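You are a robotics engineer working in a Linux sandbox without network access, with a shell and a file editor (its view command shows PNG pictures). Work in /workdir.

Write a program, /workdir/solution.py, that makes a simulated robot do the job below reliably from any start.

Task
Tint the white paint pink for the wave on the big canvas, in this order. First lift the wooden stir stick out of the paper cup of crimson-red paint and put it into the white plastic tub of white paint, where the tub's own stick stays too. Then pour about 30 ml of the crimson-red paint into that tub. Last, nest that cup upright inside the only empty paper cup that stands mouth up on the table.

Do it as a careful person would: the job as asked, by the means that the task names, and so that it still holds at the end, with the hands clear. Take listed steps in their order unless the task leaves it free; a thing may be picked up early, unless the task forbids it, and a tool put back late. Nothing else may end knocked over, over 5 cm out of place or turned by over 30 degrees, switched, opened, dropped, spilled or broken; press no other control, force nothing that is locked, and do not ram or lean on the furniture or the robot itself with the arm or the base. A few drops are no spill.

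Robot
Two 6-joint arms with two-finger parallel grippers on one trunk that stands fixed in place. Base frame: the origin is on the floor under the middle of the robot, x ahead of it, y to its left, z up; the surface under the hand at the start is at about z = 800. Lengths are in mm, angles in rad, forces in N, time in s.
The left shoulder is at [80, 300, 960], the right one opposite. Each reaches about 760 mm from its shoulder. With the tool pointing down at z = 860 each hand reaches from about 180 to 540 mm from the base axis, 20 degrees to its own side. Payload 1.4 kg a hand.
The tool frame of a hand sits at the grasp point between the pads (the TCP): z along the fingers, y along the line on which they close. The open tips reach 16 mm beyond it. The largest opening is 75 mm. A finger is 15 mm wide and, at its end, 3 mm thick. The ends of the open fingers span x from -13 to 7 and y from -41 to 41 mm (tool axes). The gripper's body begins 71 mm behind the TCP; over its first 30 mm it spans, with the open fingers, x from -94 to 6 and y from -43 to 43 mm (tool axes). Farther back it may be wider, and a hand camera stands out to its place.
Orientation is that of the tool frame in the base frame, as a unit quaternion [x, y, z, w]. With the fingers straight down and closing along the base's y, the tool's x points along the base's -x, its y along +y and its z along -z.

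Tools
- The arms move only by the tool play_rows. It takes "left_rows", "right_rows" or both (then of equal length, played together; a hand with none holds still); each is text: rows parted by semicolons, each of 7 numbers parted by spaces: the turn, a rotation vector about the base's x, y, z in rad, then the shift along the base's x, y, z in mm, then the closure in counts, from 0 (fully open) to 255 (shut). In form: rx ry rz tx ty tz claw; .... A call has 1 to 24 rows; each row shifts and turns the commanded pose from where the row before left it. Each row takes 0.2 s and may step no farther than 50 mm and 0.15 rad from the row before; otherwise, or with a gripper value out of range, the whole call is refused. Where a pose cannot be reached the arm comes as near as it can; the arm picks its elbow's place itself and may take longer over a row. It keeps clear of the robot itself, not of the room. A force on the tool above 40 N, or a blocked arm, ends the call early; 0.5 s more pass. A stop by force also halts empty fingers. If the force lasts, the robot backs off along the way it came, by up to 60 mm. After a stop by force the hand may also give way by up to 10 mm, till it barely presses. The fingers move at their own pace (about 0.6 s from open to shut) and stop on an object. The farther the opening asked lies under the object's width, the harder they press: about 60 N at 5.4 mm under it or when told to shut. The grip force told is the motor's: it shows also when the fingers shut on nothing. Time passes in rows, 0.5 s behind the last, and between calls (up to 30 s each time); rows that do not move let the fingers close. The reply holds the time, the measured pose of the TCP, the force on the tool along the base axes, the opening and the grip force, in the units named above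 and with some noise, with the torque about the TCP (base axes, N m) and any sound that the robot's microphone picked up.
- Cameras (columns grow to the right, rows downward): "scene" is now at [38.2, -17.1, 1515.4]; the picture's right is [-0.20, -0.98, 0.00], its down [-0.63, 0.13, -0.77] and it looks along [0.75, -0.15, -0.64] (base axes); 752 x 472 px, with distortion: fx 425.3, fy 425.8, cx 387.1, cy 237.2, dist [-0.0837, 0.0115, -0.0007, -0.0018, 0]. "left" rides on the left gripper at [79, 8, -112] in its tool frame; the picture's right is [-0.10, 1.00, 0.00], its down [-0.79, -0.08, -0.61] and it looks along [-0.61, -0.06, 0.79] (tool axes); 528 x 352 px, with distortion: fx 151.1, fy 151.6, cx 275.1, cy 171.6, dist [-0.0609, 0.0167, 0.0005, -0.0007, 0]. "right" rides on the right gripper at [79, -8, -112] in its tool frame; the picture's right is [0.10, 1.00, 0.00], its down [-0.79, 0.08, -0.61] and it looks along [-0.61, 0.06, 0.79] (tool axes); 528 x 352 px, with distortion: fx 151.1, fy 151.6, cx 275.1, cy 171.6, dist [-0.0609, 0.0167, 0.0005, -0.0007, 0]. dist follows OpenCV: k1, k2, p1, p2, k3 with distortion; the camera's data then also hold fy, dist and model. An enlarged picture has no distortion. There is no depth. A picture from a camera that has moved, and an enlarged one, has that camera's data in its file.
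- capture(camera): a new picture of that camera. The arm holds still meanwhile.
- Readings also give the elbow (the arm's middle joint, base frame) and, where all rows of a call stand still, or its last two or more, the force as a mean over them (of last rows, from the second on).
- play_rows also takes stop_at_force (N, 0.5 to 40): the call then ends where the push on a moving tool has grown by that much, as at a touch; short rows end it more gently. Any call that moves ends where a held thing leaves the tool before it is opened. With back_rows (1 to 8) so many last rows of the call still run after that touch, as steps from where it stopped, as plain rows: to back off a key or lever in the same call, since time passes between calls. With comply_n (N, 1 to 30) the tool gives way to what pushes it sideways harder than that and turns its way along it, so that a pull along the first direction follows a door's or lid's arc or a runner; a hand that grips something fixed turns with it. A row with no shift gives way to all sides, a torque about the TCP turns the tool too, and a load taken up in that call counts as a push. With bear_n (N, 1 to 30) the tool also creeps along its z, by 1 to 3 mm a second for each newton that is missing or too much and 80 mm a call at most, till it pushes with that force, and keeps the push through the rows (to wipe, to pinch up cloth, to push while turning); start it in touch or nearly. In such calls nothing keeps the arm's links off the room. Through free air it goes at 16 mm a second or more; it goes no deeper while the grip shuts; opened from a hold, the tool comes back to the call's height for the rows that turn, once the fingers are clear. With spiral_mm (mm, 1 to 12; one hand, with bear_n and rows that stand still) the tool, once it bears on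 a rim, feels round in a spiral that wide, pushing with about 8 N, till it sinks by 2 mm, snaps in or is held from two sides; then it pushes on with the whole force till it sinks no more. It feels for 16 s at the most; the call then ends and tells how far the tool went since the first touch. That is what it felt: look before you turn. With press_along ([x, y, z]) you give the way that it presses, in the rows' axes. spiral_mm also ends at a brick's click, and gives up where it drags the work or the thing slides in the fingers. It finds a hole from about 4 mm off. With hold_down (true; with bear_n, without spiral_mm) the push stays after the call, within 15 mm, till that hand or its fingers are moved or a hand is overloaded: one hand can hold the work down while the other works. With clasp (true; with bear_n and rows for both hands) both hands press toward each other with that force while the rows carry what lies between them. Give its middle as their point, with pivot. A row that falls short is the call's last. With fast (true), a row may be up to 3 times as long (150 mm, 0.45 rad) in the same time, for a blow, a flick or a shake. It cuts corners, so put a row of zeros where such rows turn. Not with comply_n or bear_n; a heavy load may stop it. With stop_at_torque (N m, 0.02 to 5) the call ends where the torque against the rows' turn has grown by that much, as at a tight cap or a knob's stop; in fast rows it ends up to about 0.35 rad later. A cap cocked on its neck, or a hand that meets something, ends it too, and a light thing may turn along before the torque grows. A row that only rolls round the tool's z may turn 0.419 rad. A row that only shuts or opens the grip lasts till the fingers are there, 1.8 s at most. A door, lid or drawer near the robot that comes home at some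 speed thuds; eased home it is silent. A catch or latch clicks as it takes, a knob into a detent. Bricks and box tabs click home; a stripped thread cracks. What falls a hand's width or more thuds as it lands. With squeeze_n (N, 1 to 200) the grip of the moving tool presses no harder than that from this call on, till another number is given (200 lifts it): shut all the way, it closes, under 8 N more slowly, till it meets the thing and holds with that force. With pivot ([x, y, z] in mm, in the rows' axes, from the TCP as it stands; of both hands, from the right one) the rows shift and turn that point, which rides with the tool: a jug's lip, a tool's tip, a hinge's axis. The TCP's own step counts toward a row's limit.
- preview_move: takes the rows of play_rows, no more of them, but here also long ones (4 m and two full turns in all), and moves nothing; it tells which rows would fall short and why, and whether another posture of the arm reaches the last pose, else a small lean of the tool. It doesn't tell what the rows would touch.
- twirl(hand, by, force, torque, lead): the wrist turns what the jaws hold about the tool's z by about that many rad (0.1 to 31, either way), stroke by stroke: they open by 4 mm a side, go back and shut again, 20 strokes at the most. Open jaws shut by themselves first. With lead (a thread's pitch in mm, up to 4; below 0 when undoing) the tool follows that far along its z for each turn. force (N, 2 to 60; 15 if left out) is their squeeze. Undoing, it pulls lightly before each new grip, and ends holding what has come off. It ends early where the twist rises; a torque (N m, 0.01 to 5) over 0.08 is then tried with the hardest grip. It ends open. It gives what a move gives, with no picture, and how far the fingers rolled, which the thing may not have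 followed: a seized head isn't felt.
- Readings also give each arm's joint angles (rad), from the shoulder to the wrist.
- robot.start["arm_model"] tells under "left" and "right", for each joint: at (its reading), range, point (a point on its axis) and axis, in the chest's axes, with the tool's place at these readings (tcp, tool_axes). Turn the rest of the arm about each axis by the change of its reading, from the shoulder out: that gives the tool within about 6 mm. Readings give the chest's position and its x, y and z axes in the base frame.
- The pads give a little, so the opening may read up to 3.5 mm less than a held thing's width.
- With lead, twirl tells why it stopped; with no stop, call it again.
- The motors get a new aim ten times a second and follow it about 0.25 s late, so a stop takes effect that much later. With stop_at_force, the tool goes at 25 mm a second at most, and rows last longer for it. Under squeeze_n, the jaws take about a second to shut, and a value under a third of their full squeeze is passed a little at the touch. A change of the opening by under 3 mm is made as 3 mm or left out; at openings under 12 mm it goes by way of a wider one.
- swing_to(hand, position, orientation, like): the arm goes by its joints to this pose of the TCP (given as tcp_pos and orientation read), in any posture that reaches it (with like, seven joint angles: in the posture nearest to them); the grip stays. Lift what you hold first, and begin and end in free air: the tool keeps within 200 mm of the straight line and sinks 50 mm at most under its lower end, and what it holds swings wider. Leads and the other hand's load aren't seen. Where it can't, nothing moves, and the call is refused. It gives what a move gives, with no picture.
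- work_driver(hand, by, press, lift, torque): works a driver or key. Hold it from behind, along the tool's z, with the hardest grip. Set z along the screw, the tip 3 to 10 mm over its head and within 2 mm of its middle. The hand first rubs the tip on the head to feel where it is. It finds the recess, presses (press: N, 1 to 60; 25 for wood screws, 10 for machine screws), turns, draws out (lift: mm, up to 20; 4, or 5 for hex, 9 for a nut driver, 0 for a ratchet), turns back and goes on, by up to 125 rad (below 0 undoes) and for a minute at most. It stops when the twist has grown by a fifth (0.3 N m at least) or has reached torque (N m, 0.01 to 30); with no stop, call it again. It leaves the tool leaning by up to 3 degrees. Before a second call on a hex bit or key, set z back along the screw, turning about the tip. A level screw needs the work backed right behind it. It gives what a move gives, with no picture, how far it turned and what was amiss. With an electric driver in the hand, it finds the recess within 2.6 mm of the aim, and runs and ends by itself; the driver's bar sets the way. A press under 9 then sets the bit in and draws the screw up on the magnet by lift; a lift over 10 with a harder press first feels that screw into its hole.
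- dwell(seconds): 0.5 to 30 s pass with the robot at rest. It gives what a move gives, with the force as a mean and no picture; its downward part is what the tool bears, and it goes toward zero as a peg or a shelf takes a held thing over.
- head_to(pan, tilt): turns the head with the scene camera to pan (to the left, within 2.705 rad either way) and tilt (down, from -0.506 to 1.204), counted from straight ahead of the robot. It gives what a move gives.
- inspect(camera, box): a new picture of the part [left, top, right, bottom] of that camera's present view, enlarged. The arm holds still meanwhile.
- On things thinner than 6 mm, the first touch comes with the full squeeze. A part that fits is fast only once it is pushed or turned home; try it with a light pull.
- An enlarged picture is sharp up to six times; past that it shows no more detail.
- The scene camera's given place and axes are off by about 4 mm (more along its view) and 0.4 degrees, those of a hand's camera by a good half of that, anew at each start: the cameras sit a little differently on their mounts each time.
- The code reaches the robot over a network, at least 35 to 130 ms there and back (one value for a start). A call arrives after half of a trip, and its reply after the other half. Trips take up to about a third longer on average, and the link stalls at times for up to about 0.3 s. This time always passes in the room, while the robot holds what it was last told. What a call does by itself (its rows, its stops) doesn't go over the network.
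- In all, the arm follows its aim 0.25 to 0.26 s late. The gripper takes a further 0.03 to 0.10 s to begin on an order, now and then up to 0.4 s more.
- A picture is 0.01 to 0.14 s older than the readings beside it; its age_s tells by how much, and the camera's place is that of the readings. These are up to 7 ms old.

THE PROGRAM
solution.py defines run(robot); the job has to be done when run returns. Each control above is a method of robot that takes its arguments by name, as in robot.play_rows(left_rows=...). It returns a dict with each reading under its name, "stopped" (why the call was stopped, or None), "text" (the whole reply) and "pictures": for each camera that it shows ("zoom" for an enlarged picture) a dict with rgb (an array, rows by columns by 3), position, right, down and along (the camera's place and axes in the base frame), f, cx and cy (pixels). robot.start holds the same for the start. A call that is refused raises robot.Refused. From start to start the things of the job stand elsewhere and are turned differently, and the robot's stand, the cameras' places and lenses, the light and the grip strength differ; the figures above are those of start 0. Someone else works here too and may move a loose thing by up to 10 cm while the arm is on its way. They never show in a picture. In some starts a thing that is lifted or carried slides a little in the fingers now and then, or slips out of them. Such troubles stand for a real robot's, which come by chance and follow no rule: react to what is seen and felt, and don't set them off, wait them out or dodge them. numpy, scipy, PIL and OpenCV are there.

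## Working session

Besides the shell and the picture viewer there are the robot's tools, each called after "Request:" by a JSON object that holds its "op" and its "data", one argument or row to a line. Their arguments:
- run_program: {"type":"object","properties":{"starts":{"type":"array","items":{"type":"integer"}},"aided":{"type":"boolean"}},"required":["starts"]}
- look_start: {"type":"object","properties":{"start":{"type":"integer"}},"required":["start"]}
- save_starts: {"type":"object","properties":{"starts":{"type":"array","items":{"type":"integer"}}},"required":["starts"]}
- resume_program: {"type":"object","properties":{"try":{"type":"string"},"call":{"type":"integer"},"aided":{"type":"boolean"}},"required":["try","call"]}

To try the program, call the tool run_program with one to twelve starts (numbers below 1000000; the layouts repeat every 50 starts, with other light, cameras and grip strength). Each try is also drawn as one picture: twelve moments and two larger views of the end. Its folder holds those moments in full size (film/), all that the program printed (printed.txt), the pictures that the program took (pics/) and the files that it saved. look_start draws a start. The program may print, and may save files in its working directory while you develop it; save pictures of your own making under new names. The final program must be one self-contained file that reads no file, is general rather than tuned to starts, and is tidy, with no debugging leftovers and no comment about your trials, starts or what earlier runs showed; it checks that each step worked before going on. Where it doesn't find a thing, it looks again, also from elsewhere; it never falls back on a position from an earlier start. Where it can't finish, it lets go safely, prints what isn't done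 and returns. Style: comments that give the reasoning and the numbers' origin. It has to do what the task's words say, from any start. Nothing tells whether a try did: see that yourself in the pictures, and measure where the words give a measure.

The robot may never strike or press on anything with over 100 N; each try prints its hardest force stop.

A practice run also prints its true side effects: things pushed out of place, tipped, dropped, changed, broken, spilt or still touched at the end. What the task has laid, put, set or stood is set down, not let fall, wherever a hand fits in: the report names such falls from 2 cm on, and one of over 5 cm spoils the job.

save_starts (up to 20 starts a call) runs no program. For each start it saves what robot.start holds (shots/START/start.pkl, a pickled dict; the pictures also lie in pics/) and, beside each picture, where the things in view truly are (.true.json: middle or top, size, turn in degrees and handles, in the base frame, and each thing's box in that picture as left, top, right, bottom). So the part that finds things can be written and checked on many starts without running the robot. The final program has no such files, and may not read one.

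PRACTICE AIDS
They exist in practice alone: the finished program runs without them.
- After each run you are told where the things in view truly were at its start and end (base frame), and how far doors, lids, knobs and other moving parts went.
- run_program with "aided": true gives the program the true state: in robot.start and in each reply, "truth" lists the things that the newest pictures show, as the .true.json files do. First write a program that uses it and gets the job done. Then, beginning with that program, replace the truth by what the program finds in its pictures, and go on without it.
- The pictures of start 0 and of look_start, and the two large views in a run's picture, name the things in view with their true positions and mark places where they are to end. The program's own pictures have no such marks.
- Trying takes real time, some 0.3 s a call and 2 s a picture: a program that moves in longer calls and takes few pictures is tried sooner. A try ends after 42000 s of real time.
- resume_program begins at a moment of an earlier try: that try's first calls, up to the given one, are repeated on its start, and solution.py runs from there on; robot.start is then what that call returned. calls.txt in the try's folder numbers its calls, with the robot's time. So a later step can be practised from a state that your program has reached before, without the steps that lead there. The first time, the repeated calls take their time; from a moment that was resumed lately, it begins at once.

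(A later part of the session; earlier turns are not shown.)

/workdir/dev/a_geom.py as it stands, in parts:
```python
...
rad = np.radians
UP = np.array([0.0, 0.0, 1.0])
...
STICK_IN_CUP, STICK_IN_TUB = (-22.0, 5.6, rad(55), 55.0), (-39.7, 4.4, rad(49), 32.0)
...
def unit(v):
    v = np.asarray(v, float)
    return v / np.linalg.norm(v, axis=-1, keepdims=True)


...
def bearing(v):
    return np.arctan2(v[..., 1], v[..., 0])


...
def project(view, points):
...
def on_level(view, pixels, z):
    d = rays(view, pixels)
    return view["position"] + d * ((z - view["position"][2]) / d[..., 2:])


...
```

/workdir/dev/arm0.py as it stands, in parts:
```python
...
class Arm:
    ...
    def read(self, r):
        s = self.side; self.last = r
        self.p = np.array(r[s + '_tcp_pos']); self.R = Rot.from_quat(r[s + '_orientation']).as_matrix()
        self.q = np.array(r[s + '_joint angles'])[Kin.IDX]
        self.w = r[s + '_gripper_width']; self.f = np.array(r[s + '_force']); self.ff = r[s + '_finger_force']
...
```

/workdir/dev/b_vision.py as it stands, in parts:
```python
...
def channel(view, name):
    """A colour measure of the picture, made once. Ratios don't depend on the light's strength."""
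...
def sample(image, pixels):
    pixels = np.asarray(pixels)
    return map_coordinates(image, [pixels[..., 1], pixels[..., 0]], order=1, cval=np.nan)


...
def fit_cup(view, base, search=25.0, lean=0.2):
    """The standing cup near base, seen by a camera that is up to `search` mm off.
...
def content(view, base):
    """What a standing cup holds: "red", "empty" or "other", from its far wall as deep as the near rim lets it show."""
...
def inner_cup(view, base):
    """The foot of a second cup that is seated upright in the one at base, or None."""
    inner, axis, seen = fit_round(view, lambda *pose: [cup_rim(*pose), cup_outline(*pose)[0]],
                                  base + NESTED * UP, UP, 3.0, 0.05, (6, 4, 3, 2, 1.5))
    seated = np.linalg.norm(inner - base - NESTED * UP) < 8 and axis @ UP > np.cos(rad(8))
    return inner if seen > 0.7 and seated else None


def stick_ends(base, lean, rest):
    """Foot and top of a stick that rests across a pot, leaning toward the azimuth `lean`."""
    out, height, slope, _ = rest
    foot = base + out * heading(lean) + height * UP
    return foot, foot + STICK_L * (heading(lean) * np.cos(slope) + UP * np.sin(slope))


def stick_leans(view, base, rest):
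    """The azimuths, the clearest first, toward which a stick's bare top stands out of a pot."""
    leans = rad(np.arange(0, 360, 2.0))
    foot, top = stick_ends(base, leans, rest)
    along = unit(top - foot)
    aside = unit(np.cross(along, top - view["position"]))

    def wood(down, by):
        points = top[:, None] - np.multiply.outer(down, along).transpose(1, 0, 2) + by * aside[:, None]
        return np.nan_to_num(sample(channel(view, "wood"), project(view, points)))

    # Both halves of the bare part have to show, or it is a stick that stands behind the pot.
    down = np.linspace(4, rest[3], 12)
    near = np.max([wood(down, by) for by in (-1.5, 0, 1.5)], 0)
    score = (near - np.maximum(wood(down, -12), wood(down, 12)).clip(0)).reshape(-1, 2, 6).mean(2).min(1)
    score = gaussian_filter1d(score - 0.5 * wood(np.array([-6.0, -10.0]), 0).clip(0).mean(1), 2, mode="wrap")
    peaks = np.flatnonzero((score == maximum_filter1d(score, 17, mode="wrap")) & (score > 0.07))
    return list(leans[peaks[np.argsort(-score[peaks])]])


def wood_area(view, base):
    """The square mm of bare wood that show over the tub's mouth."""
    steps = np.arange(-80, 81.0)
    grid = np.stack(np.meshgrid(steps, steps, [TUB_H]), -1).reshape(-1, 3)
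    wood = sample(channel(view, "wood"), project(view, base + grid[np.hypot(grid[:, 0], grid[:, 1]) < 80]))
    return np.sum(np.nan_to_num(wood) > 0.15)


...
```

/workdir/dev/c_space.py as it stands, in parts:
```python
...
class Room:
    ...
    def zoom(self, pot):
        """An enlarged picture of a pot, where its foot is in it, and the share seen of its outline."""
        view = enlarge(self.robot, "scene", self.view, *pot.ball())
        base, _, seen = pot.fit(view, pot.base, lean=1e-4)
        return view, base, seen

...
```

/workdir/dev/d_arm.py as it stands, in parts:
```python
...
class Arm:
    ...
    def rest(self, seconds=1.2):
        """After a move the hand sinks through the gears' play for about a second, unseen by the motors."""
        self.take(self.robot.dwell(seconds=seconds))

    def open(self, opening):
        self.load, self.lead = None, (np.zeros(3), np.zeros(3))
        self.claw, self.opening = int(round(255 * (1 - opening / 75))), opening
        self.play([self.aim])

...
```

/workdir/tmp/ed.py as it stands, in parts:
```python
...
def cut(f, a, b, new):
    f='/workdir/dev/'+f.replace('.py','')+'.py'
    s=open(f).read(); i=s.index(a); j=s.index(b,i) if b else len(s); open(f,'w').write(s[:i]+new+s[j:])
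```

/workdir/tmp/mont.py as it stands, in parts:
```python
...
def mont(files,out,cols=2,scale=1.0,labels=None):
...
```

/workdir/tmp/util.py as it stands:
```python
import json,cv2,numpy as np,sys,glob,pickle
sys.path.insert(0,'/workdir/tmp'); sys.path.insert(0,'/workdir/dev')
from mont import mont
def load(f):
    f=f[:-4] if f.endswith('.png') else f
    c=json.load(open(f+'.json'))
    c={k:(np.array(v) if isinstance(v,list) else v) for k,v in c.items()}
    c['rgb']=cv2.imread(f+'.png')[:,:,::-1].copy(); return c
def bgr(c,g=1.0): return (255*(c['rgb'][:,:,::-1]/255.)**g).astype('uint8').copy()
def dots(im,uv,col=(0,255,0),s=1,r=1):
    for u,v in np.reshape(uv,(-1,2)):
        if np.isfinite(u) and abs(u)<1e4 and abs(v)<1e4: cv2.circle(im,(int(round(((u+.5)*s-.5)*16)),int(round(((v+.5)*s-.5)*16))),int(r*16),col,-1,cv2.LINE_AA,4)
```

```bash
cd /workdir; for d in runs/04[58]* runs/039* ; do echo -n "$d: "; grep -m1 survey $d/log.txt | cut -c1-330; done; ls shots | head -50 | tr '\n' ' '; cat shots/2/*/*scene*.true.json 2>/dev/null | head -c 3000; ls shots/2 shots/2/pics
```

```text
runs/045_start52:  13 survey [('other', [776.0, -62.0], [188.0], 39.7, 0), ('red', [690.0, -119.0], [148.0], 46.2, 0), ('empty', [712.0, 93.0], [], 24.9, 0), ('other', [902.0, -82.0], [166.0], 41.2, 0), ('tub', [506.0, -181.0], [112.0], 64.3, 187)]
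runs/045_start53:  14 survey [('other', [714.0, -66.0], [188.0], 39.3, 0), ('empty', [745.0, 77.0], [], 26.6, 0), ('red', [630.0, -122.0], [152.0], 39.8, 0), ('other', [837.0, -87.0], [166.0], 33.5, 0), ('other', [937.0, -113.0], [152.0], 46.4, 0), ('tub', [449.0, -183.0], [110.0], 64.1, 199)]
runs/045_start54:  14 survey [('other', [733.0, -16.0], [186.0], 39.8, 0), ('empty', [734.0, 101.0], [], 25.8, 0), ('red', [647.0, -74.0], [148.0], 44.9, 0), ('other', [860.0, -37.0], [166.0], 41.3, 0), ('other', [965.0, -63.0], [152.0], 47.1, 0), ('tub', [463.0, -137.0], [112.0], 64.7, 227)]
runs/045_start62:  14 survey [('other', [681.0, -18.0], [186.0], 39.8, 0), ('other', [808.0, -40.0], [166.0], 40.8, 0), ('empty', [727.0, 104.0], [], 26.8, 0), ('red', [594.0, -75.0], [150.0], 43.7, 0), ('other', [912.0, -68.0], [152.0], 47.0, 0), ('tub', [409.0, -136.0], [110.0], 64.5, 243)]
runs/045_start63:  13 survey [('other', [778.0, -18.0], [186.0], 38.6, 0), ('red', [692.0, -75.0], [148.0], 46.8, 0), ('empty', [732.0, 88.0], [], 25.0, 0), ('other', [903.0, -38.0], [166.0], 41.0, 0), ('tub', [509.0, -137.0], [112.0], 64.4, 218)]
runs/045_start64:  14 survey [('other', [735.0, -14.0], [188.0], 39.9, 0), ('red', [649.0, -71.0], [148.0], 41.9, 0), ('empty', [727.0, 82.0], [], 24.2, 0), ('other', [862.0, -35.0], [166.0], 41.0, 0), ('other', [966.0, -62.0], [152.0], 47.1, 0), ('tub', [464.0, -133.0], [110.0], 64.6, 223)]
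runs/045_start66:  14 survey [('other', [733.0, -23.0], [186.0], 39.6, 0), ('red', [647.0, -80.0], [148.0], 45.1, 0), ('other', [860.0, -45.0], [166.0], 41.0, 0), ('empty', [647.0, 102.0], [], 21.1, 0), ('other', [964.0, -72.0], [152.0], 46.8, 0), ('tub', [463.0, -142.0], [110.0], 64.6, 222)]
runs/045_start67:  14 survey [('other', [688.0, -13.0], [188.0], 40.0, 0), ('other', [815.0, -33.0], [166.0], 41.0, 0), ('red', [602.0, -71.0], [150.0], 46.7, 0), ('empty', [661.0, 115.0], [], 20.5, 0), ('other', [920.0, -59.0], [152.0], 47.1, 0), ('tub', [419.0, -134.0], [110.0], 64.3, 235)]
runs/045_start68:  15 survey [('other', [690.0, -11.0], [188.0], 39.9, 0), ('other', [817.0, -32.0], [166.0], 40.9, 0), ('empty', [685.0, 100.0], [], 24.5, 0), ('red', [603.0, -69.0], [150.0], 48.1, 0), ('other', [923.0, -59.0], [152.0], 47.1, 0), ('other', [745.0, -13.0], [], None, 0), ('tub', [418.0, -132.0], [110.0], 64.3, 235)]
runs/045_start70:  13 survey [('other', [839.0, -12.0], [188.0], 39.0, 0), ('red', [753.0, -70.0], [148.0], 38.9, 0), ('empty', [780.0, 111.0], [], 20.8, 0), ('other', [966.0, -33.0], [166.0], 41.4, 0), ('tub', [568.0, -133.0], [112.0], 64.3, 217)]
runs/048_start137:  13 survey [('empty', [789.0, 141.0], [], 22.3, 0), ('red', [677.0, -18.0], [148.0], 43.7, 0), ('other', [886.0, 17.0], [166.0], 40.0, 0), ('other', [763.0, 38.0], [188.0], 24.0, 0), ('tub', [496.0, -80.0], [108.0], 64.0, 248)]
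runs/048_start52:  13 survey [('other', [776.0, -62.0], [188.0], 39.7, 0), ('red', [690.0, -119.0], [148.0], 46.3, 0), ('empty', [712.0, 93.0], [], 23.6, 0), ('other', [902.0, -82.0], [166.0], 41.2, 0), ('tub', [506.0, -181.0], [112.0], 64.2, 189)]
runs/048_start53:  14 survey [('other', [714.0, -66.0], [188.0], 39.3, 0), ('empty', [745.0, 77.0], [], 26.3, 0), ('red', [630.0, -122.0], [152.0], 39.8, 0), ('other', [837.0, -87.0], [166.0], 33.5, 0), ('other', [937.0, -113.0], [152.0], 46.4, 0), ('tub', [449.0, -183.0], [110.0], 64.1, 199)]
runs/048_start67:  14 survey [('other', [815.0, -33.0], [166.0], 41.0, 0), ('other', [688.0, -13.0], [188.0], 40.0, 0), ('red', [602.0, -71.0], [150.0], 46.6, 0), ('empty', [661.0, 115.0], [], 20.6, 0), ('other', [920.0, -59.0], [152.0], 47.1, 0), ('tub', [419.0, -134.0], [110.0], 64.5, 235)]
runs/048_start68:  15 survey [('other', [690.0, -11.0], [188.0], 39.9, 0), ('other', [817.0, -32.0], [166.0], 40.8, 0), ('empty', [685.0, 100.0], [], 21.7, 0), ('red', [603.0, -69.0], [150.0], 48.1, 0), ('other', [923.0, -59.0], [152.0], 47.1, 0), ('other', [745.0, -12.0], [], None, 0), ('tub', [418.0, -132.0], [110.0], 64.5, 235)]
runs/048_start69:  13 survey [('other', [778.0, -18.0], [186.0], 38.8, 0), ('red', [693.0, -74.0], [148.0], 48.2, 0), ('empty', [685.0, 132.0], [], 22.5, 0), ('other', [903.0, -38.0], [166.0], 41.1, 0), ('tub', [510.0, -136.0], [110.0], 64.6, 216)]
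runs/048_start83:  13 survey [('other', [819.0, -26.0], [186.0], 38.9, 0), ('red', [734.0, -83.0], [146.0], 39.1, 0), ('empty', [727.0, 52.0], [], 23.0, 0), ('other', [944.0, -47.0], [164.0], 41.4, 0), ('tub', [553.0, -145.0], [110.0], 64.3, 218)]
runs/048_start88:  14 survey [('empty', [822.0, 137.0], [], 23.7, 0), ('red', [701.0, -12.0], [148.0], 46.6, 0), ('other', [789.0, 46.0], [188.0], 41.0, 0), ('other', [917.0, 25.0], [166.0], 41.1, 0), ('other', [1023.0, -2.0], [154.0], 47.1, 0), ('tub', [515.0, -74.0], [110.0], 64.4, 249)]
runs/039_start160:  13 survey [('empty', [805.0, 111.0], [], 22.5, 0), ('other', [784.0, -17.0], [186.0], 39.1, 0), ('red', [696.0, -75.0], [146.0], 44.4, 0), ('other', [913.0, -38.0], [166.0], 41.4, 0), ('tub', [509.0, -138.0], [110.0], 64.7, 226)]
runs/039_start170:  13 survey [('other', [839.0, -20.0], [186.0], 39.0, 0), ('red', [753.0, -78.0], [148.0], 38.1, 0), ('empty', [779.0, 103.0], [], 20.8, 0), ('other', [967.0, -42.0], [166.0], 41.4, 0), ('tub', [567.0, -140.0], [110.0], 64.6, 205)]
runs/039_start187:  14 survey [('empty', [812.0, 131.0], [], 23.2, 0), ('red', [698.0, -29.0], [148.0], 44.7, 0), ('other', [785.0, 28.0], [186.0], 24.7, 0), ('other', [912.0, 5.0], [164.0], 41.1, 0), ('other', [1016.0, -22.0], [152.0], 47.0, 0), ('tub', [513.0, -89.0], [110.0], 64.7, 251)]
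runs/039_start188:  14 survey [('empty', [813.0, 124.0], [], 23.2, 0), ('red', [695.0, -24.0], [148.0], 43.4, 0), ('other', [781.0, 33.0], [186.0], 25.3, 0), ('other', [908.0, 12.0], [166.0], 41.0, 0), ('other', [1013.0, -15.0], [152.0], 47.0, 0), ('tub', [510.0, -87.0], [110.0], 64.4, 254)]
runs/039_start51:  13 survey [('other', [787.0, -16.0], [186.0], 38.9, 0), ('red', [700.0, -73.0], [148.0], 47.8, 0), ('empty', [761.0, 133.0], [], 25.0, 0), ('other', [914.0, -37.0], [166.0], 41.2, 0), ('tub', [515.0, -135.0], [112.0], 64.4, 229)]
runs/039_start53:  14 survey [('other', [714.0, -66.0], [188.0], 39.3, 0), ('empty', [745.0, 77.0], [], 26.6, 0), ('red', [630.0, -122.0], [152.0], 39.8, 0), ('other', [837.0, -87.0], [166.0], 40.3, 0), ('other', [937.0, -114.0], [152.0], 46.4, 0), ('tub', [449.0, -183.0], [110.0], 64.2, 198)]
runs/039_start55:  13 survey [('red', [698.0, -31.0], [148.0], 42.4, 0), ('other', [784.0, 25.0], [186.0], 25.5, 0), ('empty', [688.0, 110.0], [], 22.0, 0), ('other', [910.0, 3.0], [164.0], 41.1, 0), ('tub', [513.0, -92.0], [110.0], 64.5, 256)]
runs/039_start56:  14 survey [('other', [730.0, -20.0], [186.0], 39.7, 0), ('red', [644.0, -76.0], [148.0], 42.8, 0), ('other', [855.0, -41.0], [166.0], 41.2, 0), ('empty', [669.0, 127.0], [], 21.1, 0), ('other', [959.0, -68.0], [152.0], 47.0, 0), ('tub', [460.0, -138.0], [110.0], 64.6, 229)]
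runs/039_start57:  14 survey [('other', [738.0, -12.0], [188.0], 40.2, 0), ('empty', [730.0, 131.0], [], 26.2, 0), ('red', [649.0, -71.0], [150.0], 40.3, 0), ('other', [868.0, -34.0], [166.0], 41.1, 0), ('other', [976.0, -61.0], [152.0], 47.3, 0), ('tub', [461.0, -134.0], [110.0], 64.8, 231)]
runs/039_start58:  14 survey [('other', [804.0, -38.0], [166.0], 40.7, 0), ('other', [678.0, -17.0], [188.0], 39.6, 0), ('empty', [682.0, 124.0], [], 23.0, 0), ('red', [592.0, -74.0], [150.0], 47.0, 0), ('other', [908.0, -65.0], [152.0], 46.8, 0), ('tub', [408.0, -137.0], [110.0], 64.6, 233)]
runs/039_start59:  13 survey [('other', [786.0, -11.0], [186.0], 38.6, 0), ('red', [699.0, -68.0], [148.0], 40.6, 0), ('empty', [623.0, 149.0], [], 20.8, 0), ('other', [914.0, -32.0], [166.0], 41.4, 0), ('tub', [514.0, -130.0], [112.0], 64.8, 224)]
runs/039_start61:  13 survey [('other', [785.0, -15.0], [186.0], 38.5, 0), ('red', [699.0, -72.0], [148.0], 43.2, 0), ('empty', [712.0, 76.0], [], 24.6, 0), ('other', [912.0, -36.0], [166.0], 41.1, 0), ('tub', [514.0, -134.0], [110.0], 64.4, 226)]
0 1 10 11 12 13 14 15 16 17 18 19 2 20 21 22 23 24 25 26 27 28 29 3 30 31 32 33 34 35 36 37 38 39 4 5 53 6 7 8 9 {"time_s": 0.0, "things": [{"name": "magenta stir stick", "centre": [675.0, -112.0, 867.0], "size": [150.0, 15.0, 2.0], "yaw": 148.0, "tilt": 55, "foot_top_z": [805.0, 928.0], "box": [411, 132, 424, 144]}, {"name": "white paint tub", "centre": [510.0, -185.0, 854.0], "size": [110.0, 107.0, 108.0], "yaw": 90.0, "tilt": 0, "foot_top_z": [800.0, 908.0], "box": [440, 165, 503, 240]}, {"name": "magenta paint cup", "centre": [693.0, -123.0, 839.0], "size": [70.0, 69.0, 78.0], "yaw": 90.0, "tilt": 0, "foot_top_z": [800.0, 878.0], "box": [408, 122, 443, 167]}, {"name": "empty paper cup", "centre": [715.0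, 88.0, 839.0], "size": [70.0, 69.0, 78.0], "yaw": 10.0, "tilt": 0, "foot_top_z": [800.0, 878.0], "box": [309, 118, 344, 163]}, {"name": "white stir stick", "centre": [507.0, -176.0, 861.0], "size": [150.0, 15.0, 2.0], "yaw": 109.0, "tilt": 49, "foot_top_z": [804.0, 919.0], "box": [442, 191, 465, 208]}, {"name": "upturned paper cup", "centre": [654.0, -228.0, 839.0], "size": [70.0, 69.0, 78.0], "yaw": -50.0, "tilt": 180, "foot_top_z": [800.0, 878.0], "box": [455, 150, 489, 178]}, {"name": "airbrush", "centre": [522.0, -8.0, 808.0], "size": [182.0, 93.0, 28.0], "yaw": 179.0, "tilt": 5, "foot_top_z": [787.0, 830.0], "box": [352, 185, 400, 257]}, {"name": "blue stir stick", "centre": [758.0, -68.0, 867.0], "size": [150.0, 15.0, 2.0], "yaw": -173.0, "tilt": 55, "foot_top_z": [805.0, 928.0], "box": [394, 107, 405, 118]}]}shots/2:
pics
start.pkl

shots/2/pics:
000_left.json
000_left.png
000_left.true.json
000_right.json
000_right.png
000_right.true.json
000_scene.json
000_scene.png
000_scene.true.json
```

```bash
cd /workdir; cut -c1-260 runs/048_start68/log.txt | grep -v "sight\|reach" | head -70; grep -h survey runs/04[58]*/log.txt | grep -o "('other', [^)]*)" | grep "\[\]" | sort | uniq -c | head -30
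```

```text
  3 mount [ 5.2  0.2 -2. ]
  6 mount [-0.4  1.5 -0.1]
 15 survey [('other', [690.0, -11.0], [188.0], 39.9, 0), ('other', [817.0, -32.0], [166.0], 40.8, 0), ('empty', [685.0, 100.0], [], 21.7, 0), ('red', [603.0, -69.0], [150.0], 48.1, 0), ('other', [923.0, -59.0], [152.0], 47.1, 0), ('other', [745.0, -12.0], [], 
 20    weak fit_round 0.17
 35 shut l 14.6 [558.8 -42.5 907.6] az-30 p25
 37    weak fit_stick 0.65
 37    weak fit_stick 0.56
 37    weak fit_stick 0.61
 37    weak fit_stick 0.56
 37    weak fit_stick 0.43
 37    weak fit_stick 0.54
 37   load stick [ 63.5  -0.5 106.9] [  0.7 -65.1] w 14.6
 43    weak fit_stick 0.74
 43    weak fit_stick 0.75
 43    weak fit_stick 0.78
 43    weak fit_stick 0.77
 43    weak fit_stick 0.74
 43    weak fit_stick 0.77
 43   load stick [ 55.5  -0.9 119.5] [  0.3 -61.4] w 14.6
 49 release stick [ 400.4 -147.   802.4] tilt 11.7
 59 survey [('other', [690.0, -11.0], [], 39.4, 0), ('other', [817.0, -32.0], [166.0], 40.9, 0), ('empty', [685.0, 100.0], [], 21.8, 0), ('red', [603.0, -69.0], [], 47.7, 0), ('other', [923.0, -59.0], [152.0], 47.1, 0), ('tub', [418.0, -132.0], [112.0], 64.1, 
 59 survey [('other', [690.0, -11.0], [], 39.4, 0), ('other', [817.0, -32.0], [166.0], 40.9, 0), ('empty', [685.0, 100.0], [], 21.8, 0), ('red', [603.0, -69.0], [], 47.7, 0), ('other', [923.0, -59.0], [152.0], 47.1, 0), ('tub', [418.0, -132.0], [112.0], 64.1, 
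 59 survey [('other', [690.0, -11.0], [], 39.4, 0), ('other', [817.0, -32.0], [166.0], 40.9, 0), ('empty', [685.0, 100.0], [], 21.8, 0), ('red', [603.0, -69.0], [], 47.7, 0), ('other', [923.0, -59.0], [152.0], 47.1, 0), ('tub', [418.0, -132.0], [112.0], 64.1, 
 78 TROUBLE 78 the left arm fell short
 91 survey [('other', [817.0, -32.0], [166.0], 40.9, 0), ('other', [671.0, -3.0], [], 39.2, 0), ('empty', [685.0, 100.0], [], 22.4, 0), ('red', [602.0, -69.0], [], 47.7, 0), ('other', [923.0, -59.0], [152.0], 47.1, 0), ('other', [730.0, -12.0], [], None, 0), (
 91 survey [('other', [817.0, -32.0], [166.0], 40.9, 0), ('other', [671.0, -3.0], [], 39.2, 0), ('empty', [685.0, 100.0], [], 22.4, 0), ('red', [602.0, -69.0], [], 47.7, 0), ('other', [923.0, -59.0], [152.0], 47.1, 0), ('other', [730.0, -12.0], [], None, 0), (
113 shut l 58.8 [600.7 -68.  864.3] az-17 p28
115   load cup [56.3 -2.4 29.7] [  3.8 -26.6] w 58.8
119   load cup [56.3 -2.3 29.4] [  4.  -26.7] w 58.8
126    weak fit_round 0.8
126   load cup [56.2 -2.8 28.9] [  3.8 -26.4] w 58.8
140    weak fit_round 0.77
146    weak fit_round 0.76
148    weak fit_round 0.77
150    weak fit_round 0.78
152    weak fit_round 0.78
154    weak fit_round 0.78
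156    weak fit_round 0.77
158    weak fit_round 0.76
160    weak fit_round 0.74
162    weak fit_round 0.74
162 meter: paint 108 poured 0 tilt 60.3 (nom 58.3) true None 0 0 0 1 1 1 1 2 5 4 6 8 11 15 15 17 19 23
169    weak fit_round 0.63
169   load cup [59.3 -2.9 27.9] [  0.7 -22.7] w 58.8
172   load cup [56.8 -2.1 28.9] [  3.1 -26.8] w 58.8
175    weak fit_round 0.76
179   load cup [56.2 -3.1 28.9] [  3.6 -26.9] w 58.8
181    weak fit_round 0.79
183    weak fit_round 0.75
185    weak fit_round 0.8
187    weak fit_round 0.77
189    weak fit_round 0.79
191    weak fit_round 0.75
193    weak fit_round 0.74
195    weak fit_round 0.77
197    weak fit_round 0.72
199    weak fit_round 0.7
201    weak fit_round 0.72
201 meter: paint 108 poured 20 tilt 60.5 (nom 58.3) true None 0 -1 0 0 0 -3 -4 -3 -2 -1 3
208   load cup [57.  -1.9 29. ] [  2.2 -25.3] w 58.8
211   load cup [56.8 -2.1 29.1] [  3.1 -26.9] w 58.8
217    weak fit_round 0.77
218   load cup [56.1 -3.  29.1] [  3.3 -26.9] w 58.8
220    weak fit_round 0.72
222    weak fit_round 0.71
224    weak fit_round 0.72
226    weak fit_round 0.7
228    weak fit_round 0.68
230    weak fit_round 0.72
232    weak fit_round 0.69
      3 ('other', [423.0, 537.0], [], None, 0)
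      3 ('other', [430.0, -570.0], [], None, 0)
      3 ('other', [437.0, 538.0], [], None, 0)
      3 ('other', [437.0, 587.0], [], None, 0)
      1 ('other', [474.0, 569.0], [], None, 0)
      1 ('other', [671.0, -3.0], [], 39.1, 0)
      4 ('other', [671.0, -3.0], [], 39.2, 0)
      1 ('other', [681.0, -18.0], [], 39.3, 0)
     12 ('other', [688.0, -13.0], [], 39.4, 0)
      9 ('other', [690.0, -11.0], [], 39.4, 0)
      4 ('other', [730.0, -12.0], [], None, 0)
      1 ('other', [745.0, -12.0], [], None, 0)
      1 ('other', [745.0, -13.0], [], None, 0)
      4 ('other', [774.0, -70.0], [], None, 0)
      3 ('other', [774.0, -71.0], [], None, 0)
```

```bash
cd /workdir; cat > tmp/sl.py <<'EOF'
from util import *
exec(open('dev/a_geom.py').read()); exec(open('dev/b_vision.py').read())
import re
run='runs/048_start68'
calls=[l.split() for l in open(run+'/calls.txt')]
pc=[int(c[0]) for c in calls if c[-1] in('inspect','capture')]; fs=[f for f in sorted(glob.glob(run+'/pics/*.png')) if '/000_' not in f]
ims=[]
for c,f in zip(pc,fs):
    if c>91: break
    v=load(f)
    if v['position'][2]<1400 or 'zoom' not in f: continue
    for b in ([690,-11,800.],[671,-3,800.]):
        b=np.array(b); uv=project(v,b+55*UP)
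        if np.abs(uv-np.array(v['rgb'].shape[1::-1])/2).max()<40:
            base,_,seen=fit_cup(v,b,lean=1e-4)
            print(c,f,base,seen,np.degrees(stick_leans(v,base,STICK_IN_CUP)))
            im=bgr(v); w=channel(v,'wood'); 
            ims+= [im, cv2.cvtColor((np.clip(w/0.4,0,1)*255).astype('uint8'),cv2.COLOR_GRAY2BGR)]
            break
mont([cv2.resize(i,(400,int(400*i.shape[0]/i.shape[1]))) for i in ims],'tmp/m.png',4,1)
EOF
python3 tmp/sl.py
```

```text
9 runs/048_start68/pics/010_zoom.png [682.17594863 -11.27665095 807.82370359] 0.9593023255813954 [188.]
54 runs/048_start68/pics/065_zoom.png [681.99718169 -11.20714905 807.87673521] 0.9593023255813954 []
86 runs/048_start68/pics/103_zoom.png [662.42635565  -2.87439321 808.42026686] 0.936046511627907 []
```

View /workdir/tmp/m.png

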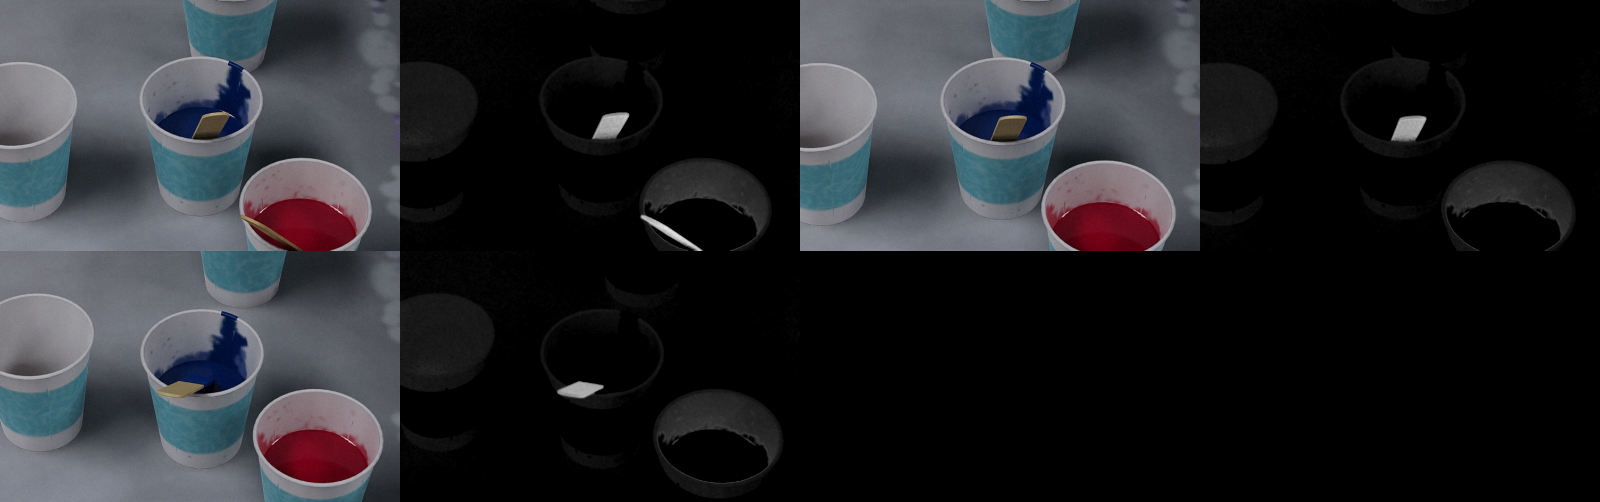

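```bash
cd /workdir; cp -r dev dev_bak5; nproc; cat > tmp/sl2.py <<'EOF'
from util import *
exec(open('dev/a_geom.py').read()); exec(open('dev/b_vision.py').read())
from multiprocessing import Pool
def new_leans(view, base, rest, full=False):
    leans = rad(np.arange(0, 360, 2.0))
    foot, top = stick_ends(base, leans, rest)
    along, sight = unit(top - foot), unit(top - view["position"])
    aside = unit(np.cross(along, sight))
    onward = np.cross(sight, aside)
    def wood(steps, way, by):
        points = top[:, None] + steps[:, None] * way[:, None] + by * aside[:, None]
        return np.nan_to_num(sample(channel(view, "wood"), project(view, points)))
    down = np.linspace(4, rest[3], 12)
    near = np.max([wood(down, -along, by) for by in (-1.5, 0, 1.5)], 0)
    beside = np.maximum(wood(down, -along, -12), wood(down, -along, 12)).clip(0)
    score = (near - beside).reshape(-1, 2, 6).mean(2).min(1) - 0.5 * wood(np.array([6.0, 10.0]), onward, 0).clip(0).mean(1)
    score = gaussian_filter1d(score, 2, mode="wrap")
    peaks = np.flatnonzero((score == maximum_filter1d(score, 17, mode="wrap")) & (score > 0.03))
    peaks=peaks[np.argsort(-score[peaks])]
    return [(int(round(np.degrees(leans[p]))), round(float(score[p]),2)) for p in peaks]
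def one(f):
    c=json.load(open(f[:-4]+'.json'))
    if c['position'][2]<1400: return
    v=load(f); h,w=v['rgb'].shape[:2]
    b=on_level(v,np.array([w/2,h/2]),800+0.7*78)-0.7*78*UP
    try: base,_,seen=fit_cup(v,b,lean=1e-4)
    except Exception: return
    if seen<0.65 or abs(base[2]-800)>25: return
    if inner_cup(v,base) is not None: return
    return f,content(v,base),base.round().tolist(),np.degrees(stick_leans(v,base,STICK_IN_CUP)).round().tolist(),new_leans(v,base,STICK_IN_CUP),int(round(np.degrees(bearing(v['position']-base))))%360
if __name__=='__main__':
    fs=[f for r in sorted(glob.glob('runs/0[34]*')) if int(r[5:8])>=35 for f in sorted(glob.glob(r+'/pics/*zoom.png'))]
    with Pool(4) as p: res=[r for r in p.map(one,fs,20) if r]
    pickle.dump(res,open('tmp/sl2.pkl','wb'))
    print(len(res))
EOF
export OMP_NUM_THREADS=1 OPENBLAS_NUM_THREADS=1; time python3 tmp/sl2.py; python3 - <<'EOF'
import pickle,numpy as np,collections
res=pickle.load(open('/workdir/tmp/sl2.pkl','rb'))
C=collections.defaultdict(list)
for f,k,b,old,new,cam in res:
    C[k,bool(old)].append((new[0][1] if new else 0,f,old,new,b,cam))
for k,v in C.items():
    s=np.array([x[0] for x in v]); print(k,len(v),np.percentile(s,[0,5,50,95,100]))
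    v.sort(key=lambda x:x[0])
    for x in (v[:4] if k[1] or k[0]=='other' else [])+(v[-3:] if not k[1] else []): print('   ',x)
    if k[1]: print('   diff',np.percentile([abs(x[2][0]-x[3][0][0]) for x in v if x[3]],[50,95,100]))
EOF
```

```text
2
1016
('other', True) 549 [0.08  0.11  0.24  0.266 0.27 ]
    (0.08, 'runs/036_start32/pics/131_zoom.png', [186.0], [(186, 0.08)], [677.0, -11.0, 798.0], 181)
    (0.08, 'runs/036_start32/pics/162_zoom.png', [186.0], [(186, 0.08)], [677.0, -10.0, 798.0], 181)
    (0.08, 'runs/036_start32/pics/191_zoom.png', [186.0], [(186, 0.08)], [677.0, -10.0, 798.0], 181)
    (0.08, 'runs/036_start32/pics/220_zoom.png', [186.0], [(186, 0.08)], [677.0, -10.0, 798.0], 181)
   diff [0. 2. 2.]
('red', True) 127 [0.21 0.21 0.24 0.26 0.28]
    (0.21, 'runs/036_start36/pics/011_zoom.png', [148.0], [(148, 0.21)], [645.0, -72.0, 805.0], 173)
    (0.21, 'runs/037_start79/pics/012_zoom.png', [146.0], [(146, 0.21)], [694.0, -121.0, 799.0], 170)
    (0.21, 'runs/037_start79/pics/018_zoom.png', [146.0], [(146, 0.21)], [694.0, -121.0, 799.0], 170)
    (0.21, 'runs/045_start52/pics/011_zoom.png', [148.0], [(148, 0.21)], [687.0, -119.0, 803.0], 170)
   diff [0. 2. 2.]
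('empty', False) 221 [0. 0. 0. 0. 0.]
    (0, 'runs/048_start88/pics/114_zoom.png', [], [], [811.0, 135.0, 809.0], 190)
    (0, 'runs/048_start88/pics/159_zoom.png', [], [], [811.0, 135.0, 809.0], 190)
    (0, 'runs/048_start88/pics/242_zoom.png', [], [], [811.0, 135.0, 810.0], 190)
('red', False) 101 [0. 0. 0. 0. 0.]
    (0, 'runs/048_start88/pics/123_zoom.png', [], [], [652.0, 12.0, 807.0], 181)
    (0, 'runs/048_start88/pics/162_zoom.png', [], [], [610.0, 8.0, 807.0], 181)
    (0, 'runs/048_start88/pics/167_zoom.png', [], [], [610.0, 8.0, 807.0], 181)
('other', False) 18 [0.   0.   0.   0.06 0.06]
    (0, 'runs/036_start36/pics/069_zoom.png', [], [], [730.0, -16.0, 807.0], 179)
    (0, 'runs/036_start36/pics/174_zoom.png', [], [], [695.0, 99.0, 803.0], 189)
    (0, 'runs/036_start36/pics/202_zoom.png', [], [], [730.0, -16.0, 806.0], 179)
    (0, 'runs/036_start39/pics/066_zoom.png', [], [], [679.0, -13.0, 807.0], 179)
    (0.05, 'runs/045_start68/pics/214_zoom.png', [], [(186, 0.05)], [682.0, -11.0, 808.0], 179)
    (0.06, 'runs/039_start56/pics/194_zoom.png', [], [(182, 0.06)], [730.0, -19.0, 800.0], 178)
    (0.06, 'runs/045_start68/pics/065_zoom.png', [], [(186, 0.06)], [682.0, -11.0, 808.0], 179)
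real	4m11.718s
user	7m51.320s
sys	0m7.909s
```

```bash
cd /workdir/tmp; cat > e49.py <<'EOF'
from ed import *
cut('b_vision','def stick_leans(','def wood_area(','''def stick_leans(view, base, rest):
    """The azimuths, the clearest first, toward which a stick's bare top stands out of a pot."""
    leans = rad(np.arange(0, 360, 2.0))
    foot, top = stick_ends(base, leans, rest)
    along, sight = unit(top - foot), unit(view["position"] - top)
    aside = unit(np.cross(along, sight))

    def wood(down, by):
        points = top[:, None] - np.multiply.outer(down, along).transpose(1, 0, 2) + by * aside[:, None]
        return np.nan_to_num(sample(channel(view, "wood"), project(view, points)))

    down = np.linspace(4, rest[3], 12)
    near = np.max([wood(down, by) for by in (-1.5, 0, 1.5)], 0)
    around = np.maximum(wood(down, -12), wood(down, 12)).clip(0)
    around += 0.5 * wood(np.array([-6.0, -10.0]), 0).clip(0).mean(1, keepdims=True)
    # A stick that points at the camera is a mere patch: wood measures 0.33, a paint-lit wall 0.1.
    head_on = (along * sight).sum(1) > np.cos(rad(18))
    around[head_on] = np.minimum(around[head_on], 0.14)
    # Both halves of the bare part have to show, or it is a stick that stands behind the pot.
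    score = gaussian_filter1d((near - around).reshape(-1, 2, 6).mean(2).min(1), 2, mode="wrap")
    peaks = np.flatnonzero((score == maximum_filter1d(score, 17, mode="wrap")) & (score > 0.07))
    return list(leans[peaks[np.argsort(-score[peaks])]])


''')
EOF
cat ed.py; python3 e49.py; cd ..; sed -n '/^def stick_leans/,/^def wood_area/p' dev/b_vision.py | tail -8; cat > tmp/sl3.py <<'EOF'
from util import *
import re
src=open('dev/b_vision.py').read().replace("return list(leans[peaks[np.argsort(-score[peaks])]])","return [(int(round(np.degrees(leans[p]))),round(float(score[p]),2)) for p in peaks[np.argsort(-score[peaks])]], round(float(score.max()),2)")
exec(open('dev/a_geom.py').read()); exec(src)
import collections
res=pickle.load(open('tmp/sl2.pkl','rb')); C=collections.defaultdict(list)
for i,(f,k,b,old,new,cam) in enumerate(res):
    if (old and new[0][1]>0.15 or k=='empty') and i%6: continue
    l,s=stick_leans(load(f),np.array(b),STICK_IN_CUP); C[k,bool(old)].append((s,f,old,l,b))
for k,v in C.items():
    s=np.array([x[0] for x in v]); print(k,len(v),np.percentile(s,[0,5,50,95,100]))
    v.sort(key=lambda x:x[0])
    for x in (v[:3] if k[1] else v if k[0]=='other' else v[-2:]): print('   ',x)
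    if k[1]: print('   diff',np.percentile([abs(x[2][0]-x[3][0][0]) for x in v if x[3]],[50,95,100]))
EOF
time python3 tmp/sl3.py
```

```text
def sub(f, a, b, n=1):
    f='/workdir/dev/'+f.replace('.py','')+'.py'
    s=open(f).read(); assert s.count(a)>=1, (f,a); s=s.replace(a,b) if n==0 else s.replace(a,b,n); open(f,'w').write(s)
def cut(f, a, b, new):
    f='/workdir/dev/'+f.replace('.py','')+'.py'
    s=open(f).read(); i=s.index(a); j=s.index(b,i) if b else len(s); open(f,'w').write(s[:i]+new+s[j:])
    around[head_on] = np.minimum(around[head_on], 0.14)
    # Both halves of the bare part have to show, or it is a stick that stands behind the pot.
    score = gaussian_filter1d((near - around).reshape(-1, 2, 6).mean(2).min(1), 2, mode="wrap")
    peaks = np.flatnonzero((score == maximum_filter1d(score, 17, mode="wrap")) & (score > 0.07))
    return list(leans[peaks[np.argsort(-score[peaks])]])


def wood_area(view, base):
('other', True) 159 [0.01  0.05  0.18  0.261 0.27 ]
    (0.01, 'runs/036_start32/pics/131_zoom.png', [186.0], [], [677.0, -11.0, 798.0])
    (0.01, 'runs/036_start32/pics/191_zoom.png', [186.0], [], [677.0, -10.0, 798.0])
    (0.02, 'runs/036_start32/pics/162_zoom.png', [186.0], [], [677.0, -10.0, 798.0])
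   diff [0. 2. 2.]
('red', False) 101 [-0.02 -0.01  0.    0.01  0.01]
    (0.01, 'runs/039_start53/pics/105_zoom.png', [], [], [633.0, -121.0, 799.0])
    (0.01, 'runs/048_start53/pics/078_zoom.png', [], [], [632.0, -121.0, 799.0])
('red', True) 22 [0.2    0.2005 0.235  0.26   0.28  ]
    (0.2, 'runs/036_start36/pics/011_zoom.png', [148.0], [(148, 0.2)], [645.0, -72.0, 805.0])
    (0.2, 'runs/048_start52/pics/018_zoom.png', [148.0], [(148, 0.2)], [686.0, -118.0, 804.0])
    (0.21, 'runs/036_start35/pics/011_zoom.png', [148.0], [(148, 0.21)], [691.0, -72.0, 805.0])
   diff [0. 2. 2.]
('empty', False) 30 [0.   0.   0.   0.01 0.01]
    (0.01, 'runs/037_start32/pics/170_zoom.png', [], [], [707.0, 92.0, 798.0])
    (0.01, 'runs/037_start79/pics/273_zoom.png', [], [], [767.0, 93.0, 799.0])
('other', False) 18 [0.   0.   0.03 0.06 0.06]
    (-0.0, 'runs/036_start36/pics/069_zoom.png', [], [], [730.0, -16.0, 807.0])
    (0.0, 'runs/036_start36/pics/174_zoom.png', [], [], [695.0, 99.0, 803.0])
    (0.0, 'runs/036_start39/pics/228_zoom.png', [], [], [679.0, -13.0, 807.0])
    (-0.0, 'runs/045_start67/pics/200_zoom.png', [], [], [686.0, -13.0, 802.0])
    (-0.0, 'runs/048_start68/pics/103_zoom.png', [], [], [662.0, -3.0, 808.0])
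    (-0.0, 'runs/048_start68/pics/297_zoom.png', [], [], [663.0, -3.0, 808.0])
    (0.01, 'runs/036_start39/pics/066_zoom.png', [], [], [679.0, -13.0, 807.0])
    (0.01, 'runs/048_start68/pics/065_zoom.png', [], [], [682.0, -11.0, 808.0])
    (0.02, 'runs/045_start67/pics/070_zoom.png', [], [], [686.0, -13.0, 802.0])
    (0.04, 'runs/039_start56/pics/194_zoom.png', [], [], [730.0, -19.0, 800.0])
    (0.05, 'runs/036_start36/pics/202_zoom.png', [], [], [730.0, -16.0, 806.0])
    (0.05, 'runs/048_start67/pics/188_zoom.png', [], [], [686.0, -13.0, 802.0])
    (0.06, 'runs/039_start57/pics/064_zoom.png', [], [], [719.0, -12.0, 818.0])
    (0.06, 'runs/039_start57/pics/190_zoom.png', [], [], [719.0, -12.0, 818.0])
    (0.06, 'runs/045_start62/pics/183_zoom.png', [], [], [676.0, -18.0, 805.0])
    (0.06, 'runs/045_start68/pics/065_zoom.png', [], [], [682.0, -11.0, 808.0])
    (0.06, 'runs/045_start68/pics/214_zoom.png', [], [], [682.0, -11.0, 808.0])
    (0.06, 'runs/048_start67/pics/067_zoom.png', [], [], [686.0, -13.0, 802.0])
real	0m9.724s
user	0m8.672s
sys	0m1.226s
```

```bash
cd /workdir; cat > tmp/sl4.py <<'EOF'
from util import *
exec(open('dev/a_geom.py').read()); exec(open('dev/b_vision.py').read())
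ims=[]
for f,b in [('runs/036_start32/pics/131_zoom.png',[677,-11,798]),('runs/036_start36/pics/069_zoom.png',[730,-16,807]),('runs/036_start39/pics/228_zoom.png',[679,-13,807]),('runs/045_start67/pics/200_zoom.png',[686,-13,802]),('runs/048_start68/pics/065_zoom.png',[682,-11,808]),('runs/036_start36/pics/174_zoom.png',[695,99,803]),('runs/039_start57/pics/064_zoom.png',[719,-12,818]),('runs/048_start68/pics/010_zoom.png',[682,-11,808])]:
    v=load(f); b=np.array(b,float); im=bgr(v,0.7)
    for lean in range(170,200,4):
        ft,top=stick_ends(b,rad(lean),STICK_IN_CUP); al=unit(top-ft)
        dots(im,project(v,top-np.linspace(0,55,6)[:,None]*al),(0,255,0) if lean==186 else (0,0,255),1,0.8)
    c=project(v,b+70*UP).astype(int); im=im[max(c[1]-100,0):c[1]+100,c[0]-130:c[0]+130]
    ims.append(cv2.resize(im,(390,300),interpolation=cv2.INTER_CUBIC)); print(v['rgb'].shape, v['position'])
mont(ims,'tmp/m.png',4,1)
EOF
python3 tmp/sl4.py
```

```text
(472, 752, 3) [  24.2  -21.8 1495.4]
(472, 752, 3) [ 3.5600e+01 -1.0000e-01  1.5071e+03]
(472, 752, 3) [  35.5   -0.  1507. ]
(472, 752, 3) [3.550e+01 1.000e-01 1.507e+03]
(472, 752, 3) [  35.6   -0.  1507. ]
(472, 752, 3) [ 3.5600e+01 -1.0000e-01  1.5071e+03]
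(472, 752, 3) [ 3.550e+01 -1.000e-01  1.507e+03]
(472, 752, 3) [  35.6   -0.  1507. ]
```

View /workdir/tmp/m.png

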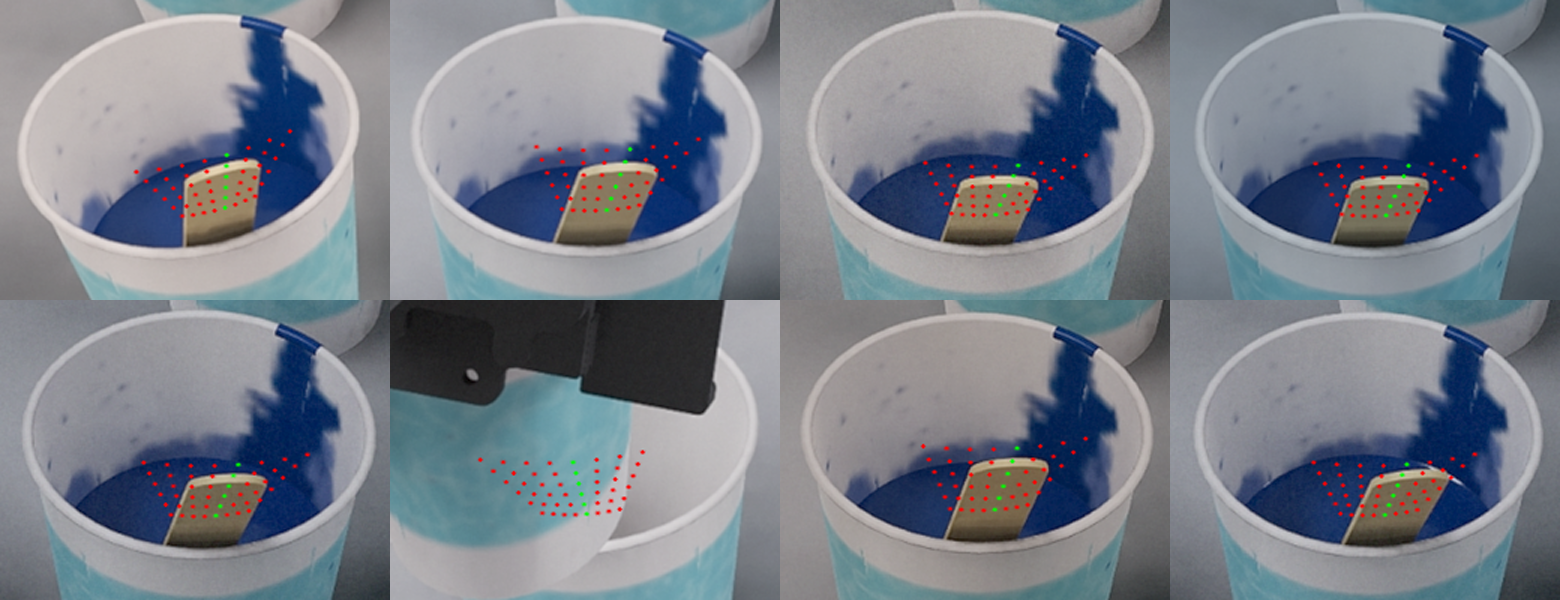

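```bash
cd /workdir/tmp; cat > e50.py <<'EOF'
from ed import *
cut('b_vision','def stick_leans(','def wood_area(','''def stick_leans(view, base, rest):
    """The azimuths, the clearest first, toward which a stick's bare top stands out of a pot."""
    leans = rad(np.arange(0, 360, 2.0))
    foot, top = stick_ends(base, leans, rest)
    along, sight = unit(top - foot), unit(view["position"] - top)
    aside = unit(np.cross(along, sight))

    def wood(down, by):
        points = top[:, None] - np.multiply.outer(down, along).transpose(1, 0, 2) + by * aside[:, None]
        return np.nan_to_num(sample(channel(view, "wood"), project(view, points))).clip(0)

    down = np.linspace(4, rest[3], 12)
    near = np.max([wood(down, by) for by in (-1.5, 0, 1.5)], 0)
    # Both halves of the bare part have to show, or it is a stick that stands behind the pot.
    score = (near - np.maximum(wood(down, -12), wood(down, 12))).reshape(-1, 2, 6).mean(2).min(1)
    score -= 0.5 * wood(np.array([-6.0, -10.0]), 0).mean(1)
    # A stick that points at the camera is a mere patch. Wood measures 0.33, a paint-lit wall 0.1.
    head_on = (along * sight).sum(1) > np.cos(rad(18))
    score = gaussian_filter1d(np.maximum(score, (near.mean(1) - 0.1) * head_on), 2, mode="wrap")
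    peaks = np.flatnonzero((score == maximum_filter1d(score, 17, mode="wrap")) & (score > 0.07))
    return list(leans[peaks[np.argsort(-score[peaks])]])


''')
EOF
python3 e50.py; cd ..; python3 tmp/sl3.py
```

```text
('other', True) 159 [0.15 0.17 0.22 0.27 0.28]
    (0.15, 'runs/036_start34/pics/188_zoom.png', [182.0], [(182, 0.15)], [726.0, 33.0, 813.0])
    (0.16, 'runs/048_start88/pics/160_zoom.png', [182.0], [(182, 0.16)], [779.0, 45.0, 809.0])
    (0.17, 'runs/036_start28/pics/185_zoom.png', [184.0], [(186, 0.17)], [723.0, 38.0, 810.0])
   diff [0. 2. 2.]
('red', False) 101 [0.   0.   0.   0.03 0.03]
    (0.03, 'runs/037_start79/pics/111_zoom.png', [], [], [675.0, -62.0, 799.0])
    (0.03, 'runs/037_start79/pics/118_zoom.png', [], [], [676.0, -62.0, 799.0])
('red', True) 22 [0.2  0.21 0.24 0.26 0.28]
    (0.2, 'runs/036_start36/pics/011_zoom.png', [148.0], [(150, 0.2)], [645.0, -72.0, 805.0])
    (0.21, 'runs/036_start35/pics/011_zoom.png', [148.0], [(150, 0.21)], [691.0, -72.0, 805.0])
    (0.21, 'runs/045_start66/pics/019_zoom.png', [148.0], [(148, 0.21)], [643.0, -80.0, 805.0])
   diff [2. 2. 4.]
('empty', False) 30 [0.   0.   0.   0.01 0.01]
    (0.01, 'runs/037_start32/pics/170_zoom.png', [], [], [707.0, 92.0, 798.0])
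    (0.01, 'runs/037_start79/pics/273_zoom.png', [], [], [767.0, 93.0, 799.0])
('other', False) 18 [0.   0.   0.18 0.19 0.19]
    (0.0, 'runs/036_start36/pics/174_zoom.png', [], [], [695.0, 99.0, 803.0])
    (0.0, 'runs/048_start68/pics/103_zoom.png', [], [], [662.0, -3.0, 808.0])
    (0.0, 'runs/048_start68/pics/297_zoom.png', [], [], [663.0, -3.0, 808.0])
    (0.15, 'runs/036_start36/pics/069_zoom.png', [], [(186, 0.15)], [730.0, -16.0, 807.0])
    (0.15, 'runs/036_start39/pics/228_zoom.png', [], [(184, 0.15)], [679.0, -13.0, 807.0])
    (0.16, 'runs/045_start67/pics/200_zoom.png', [], [(184, 0.16)], [686.0, -13.0, 802.0])
    (0.17, 'runs/039_start56/pics/194_zoom.png', [], [(184, 0.17)], [730.0, -19.0, 800.0])
    (0.18, 'runs/036_start36/pics/202_zoom.png', [], [(186, 0.18)], [730.0, -16.0, 806.0])
    (0.18, 'runs/036_start39/pics/066_zoom.png', [], [(186, 0.18)], [679.0, -13.0, 807.0])
    (0.18, 'runs/039_start57/pics/190_zoom.png', [], [(186, 0.18)], [719.0, -12.0, 818.0])
    (0.18, 'runs/045_start67/pics/070_zoom.png', [], [(186, 0.18)], [686.0, -13.0, 802.0])
    (0.18, 'runs/048_start67/pics/188_zoom.png', [], [(186, 0.18)], [686.0, -13.0, 802.0])
    (0.18, 'runs/048_start68/pics/065_zoom.png', [], [(186, 0.18)], [682.0, -11.0, 808.0])
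    (0.19, 'runs/039_start57/pics/064_zoom.png', [], [(186, 0.19)], [719.0, -12.0, 818.0])
    (0.19, 'runs/045_start62/pics/183_zoom.png', [], [(182, 0.19)], [676.0, -18.0, 805.0])
    (0.19, 'runs/045_start68/pics/065_zoom.png', [], [(186, 0.19)], [682.0, -11.0, 808.0])
    (0.19, 'runs/045_start68/pics/214_zoom.png', [], [(186, 0.19)], [682.0, -11.0, 808.0])
    (0.19, 'runs/048_start67/pics/067_zoom.png', [], [(186, 0.19)], [686.0, -13.0, 802.0])
```

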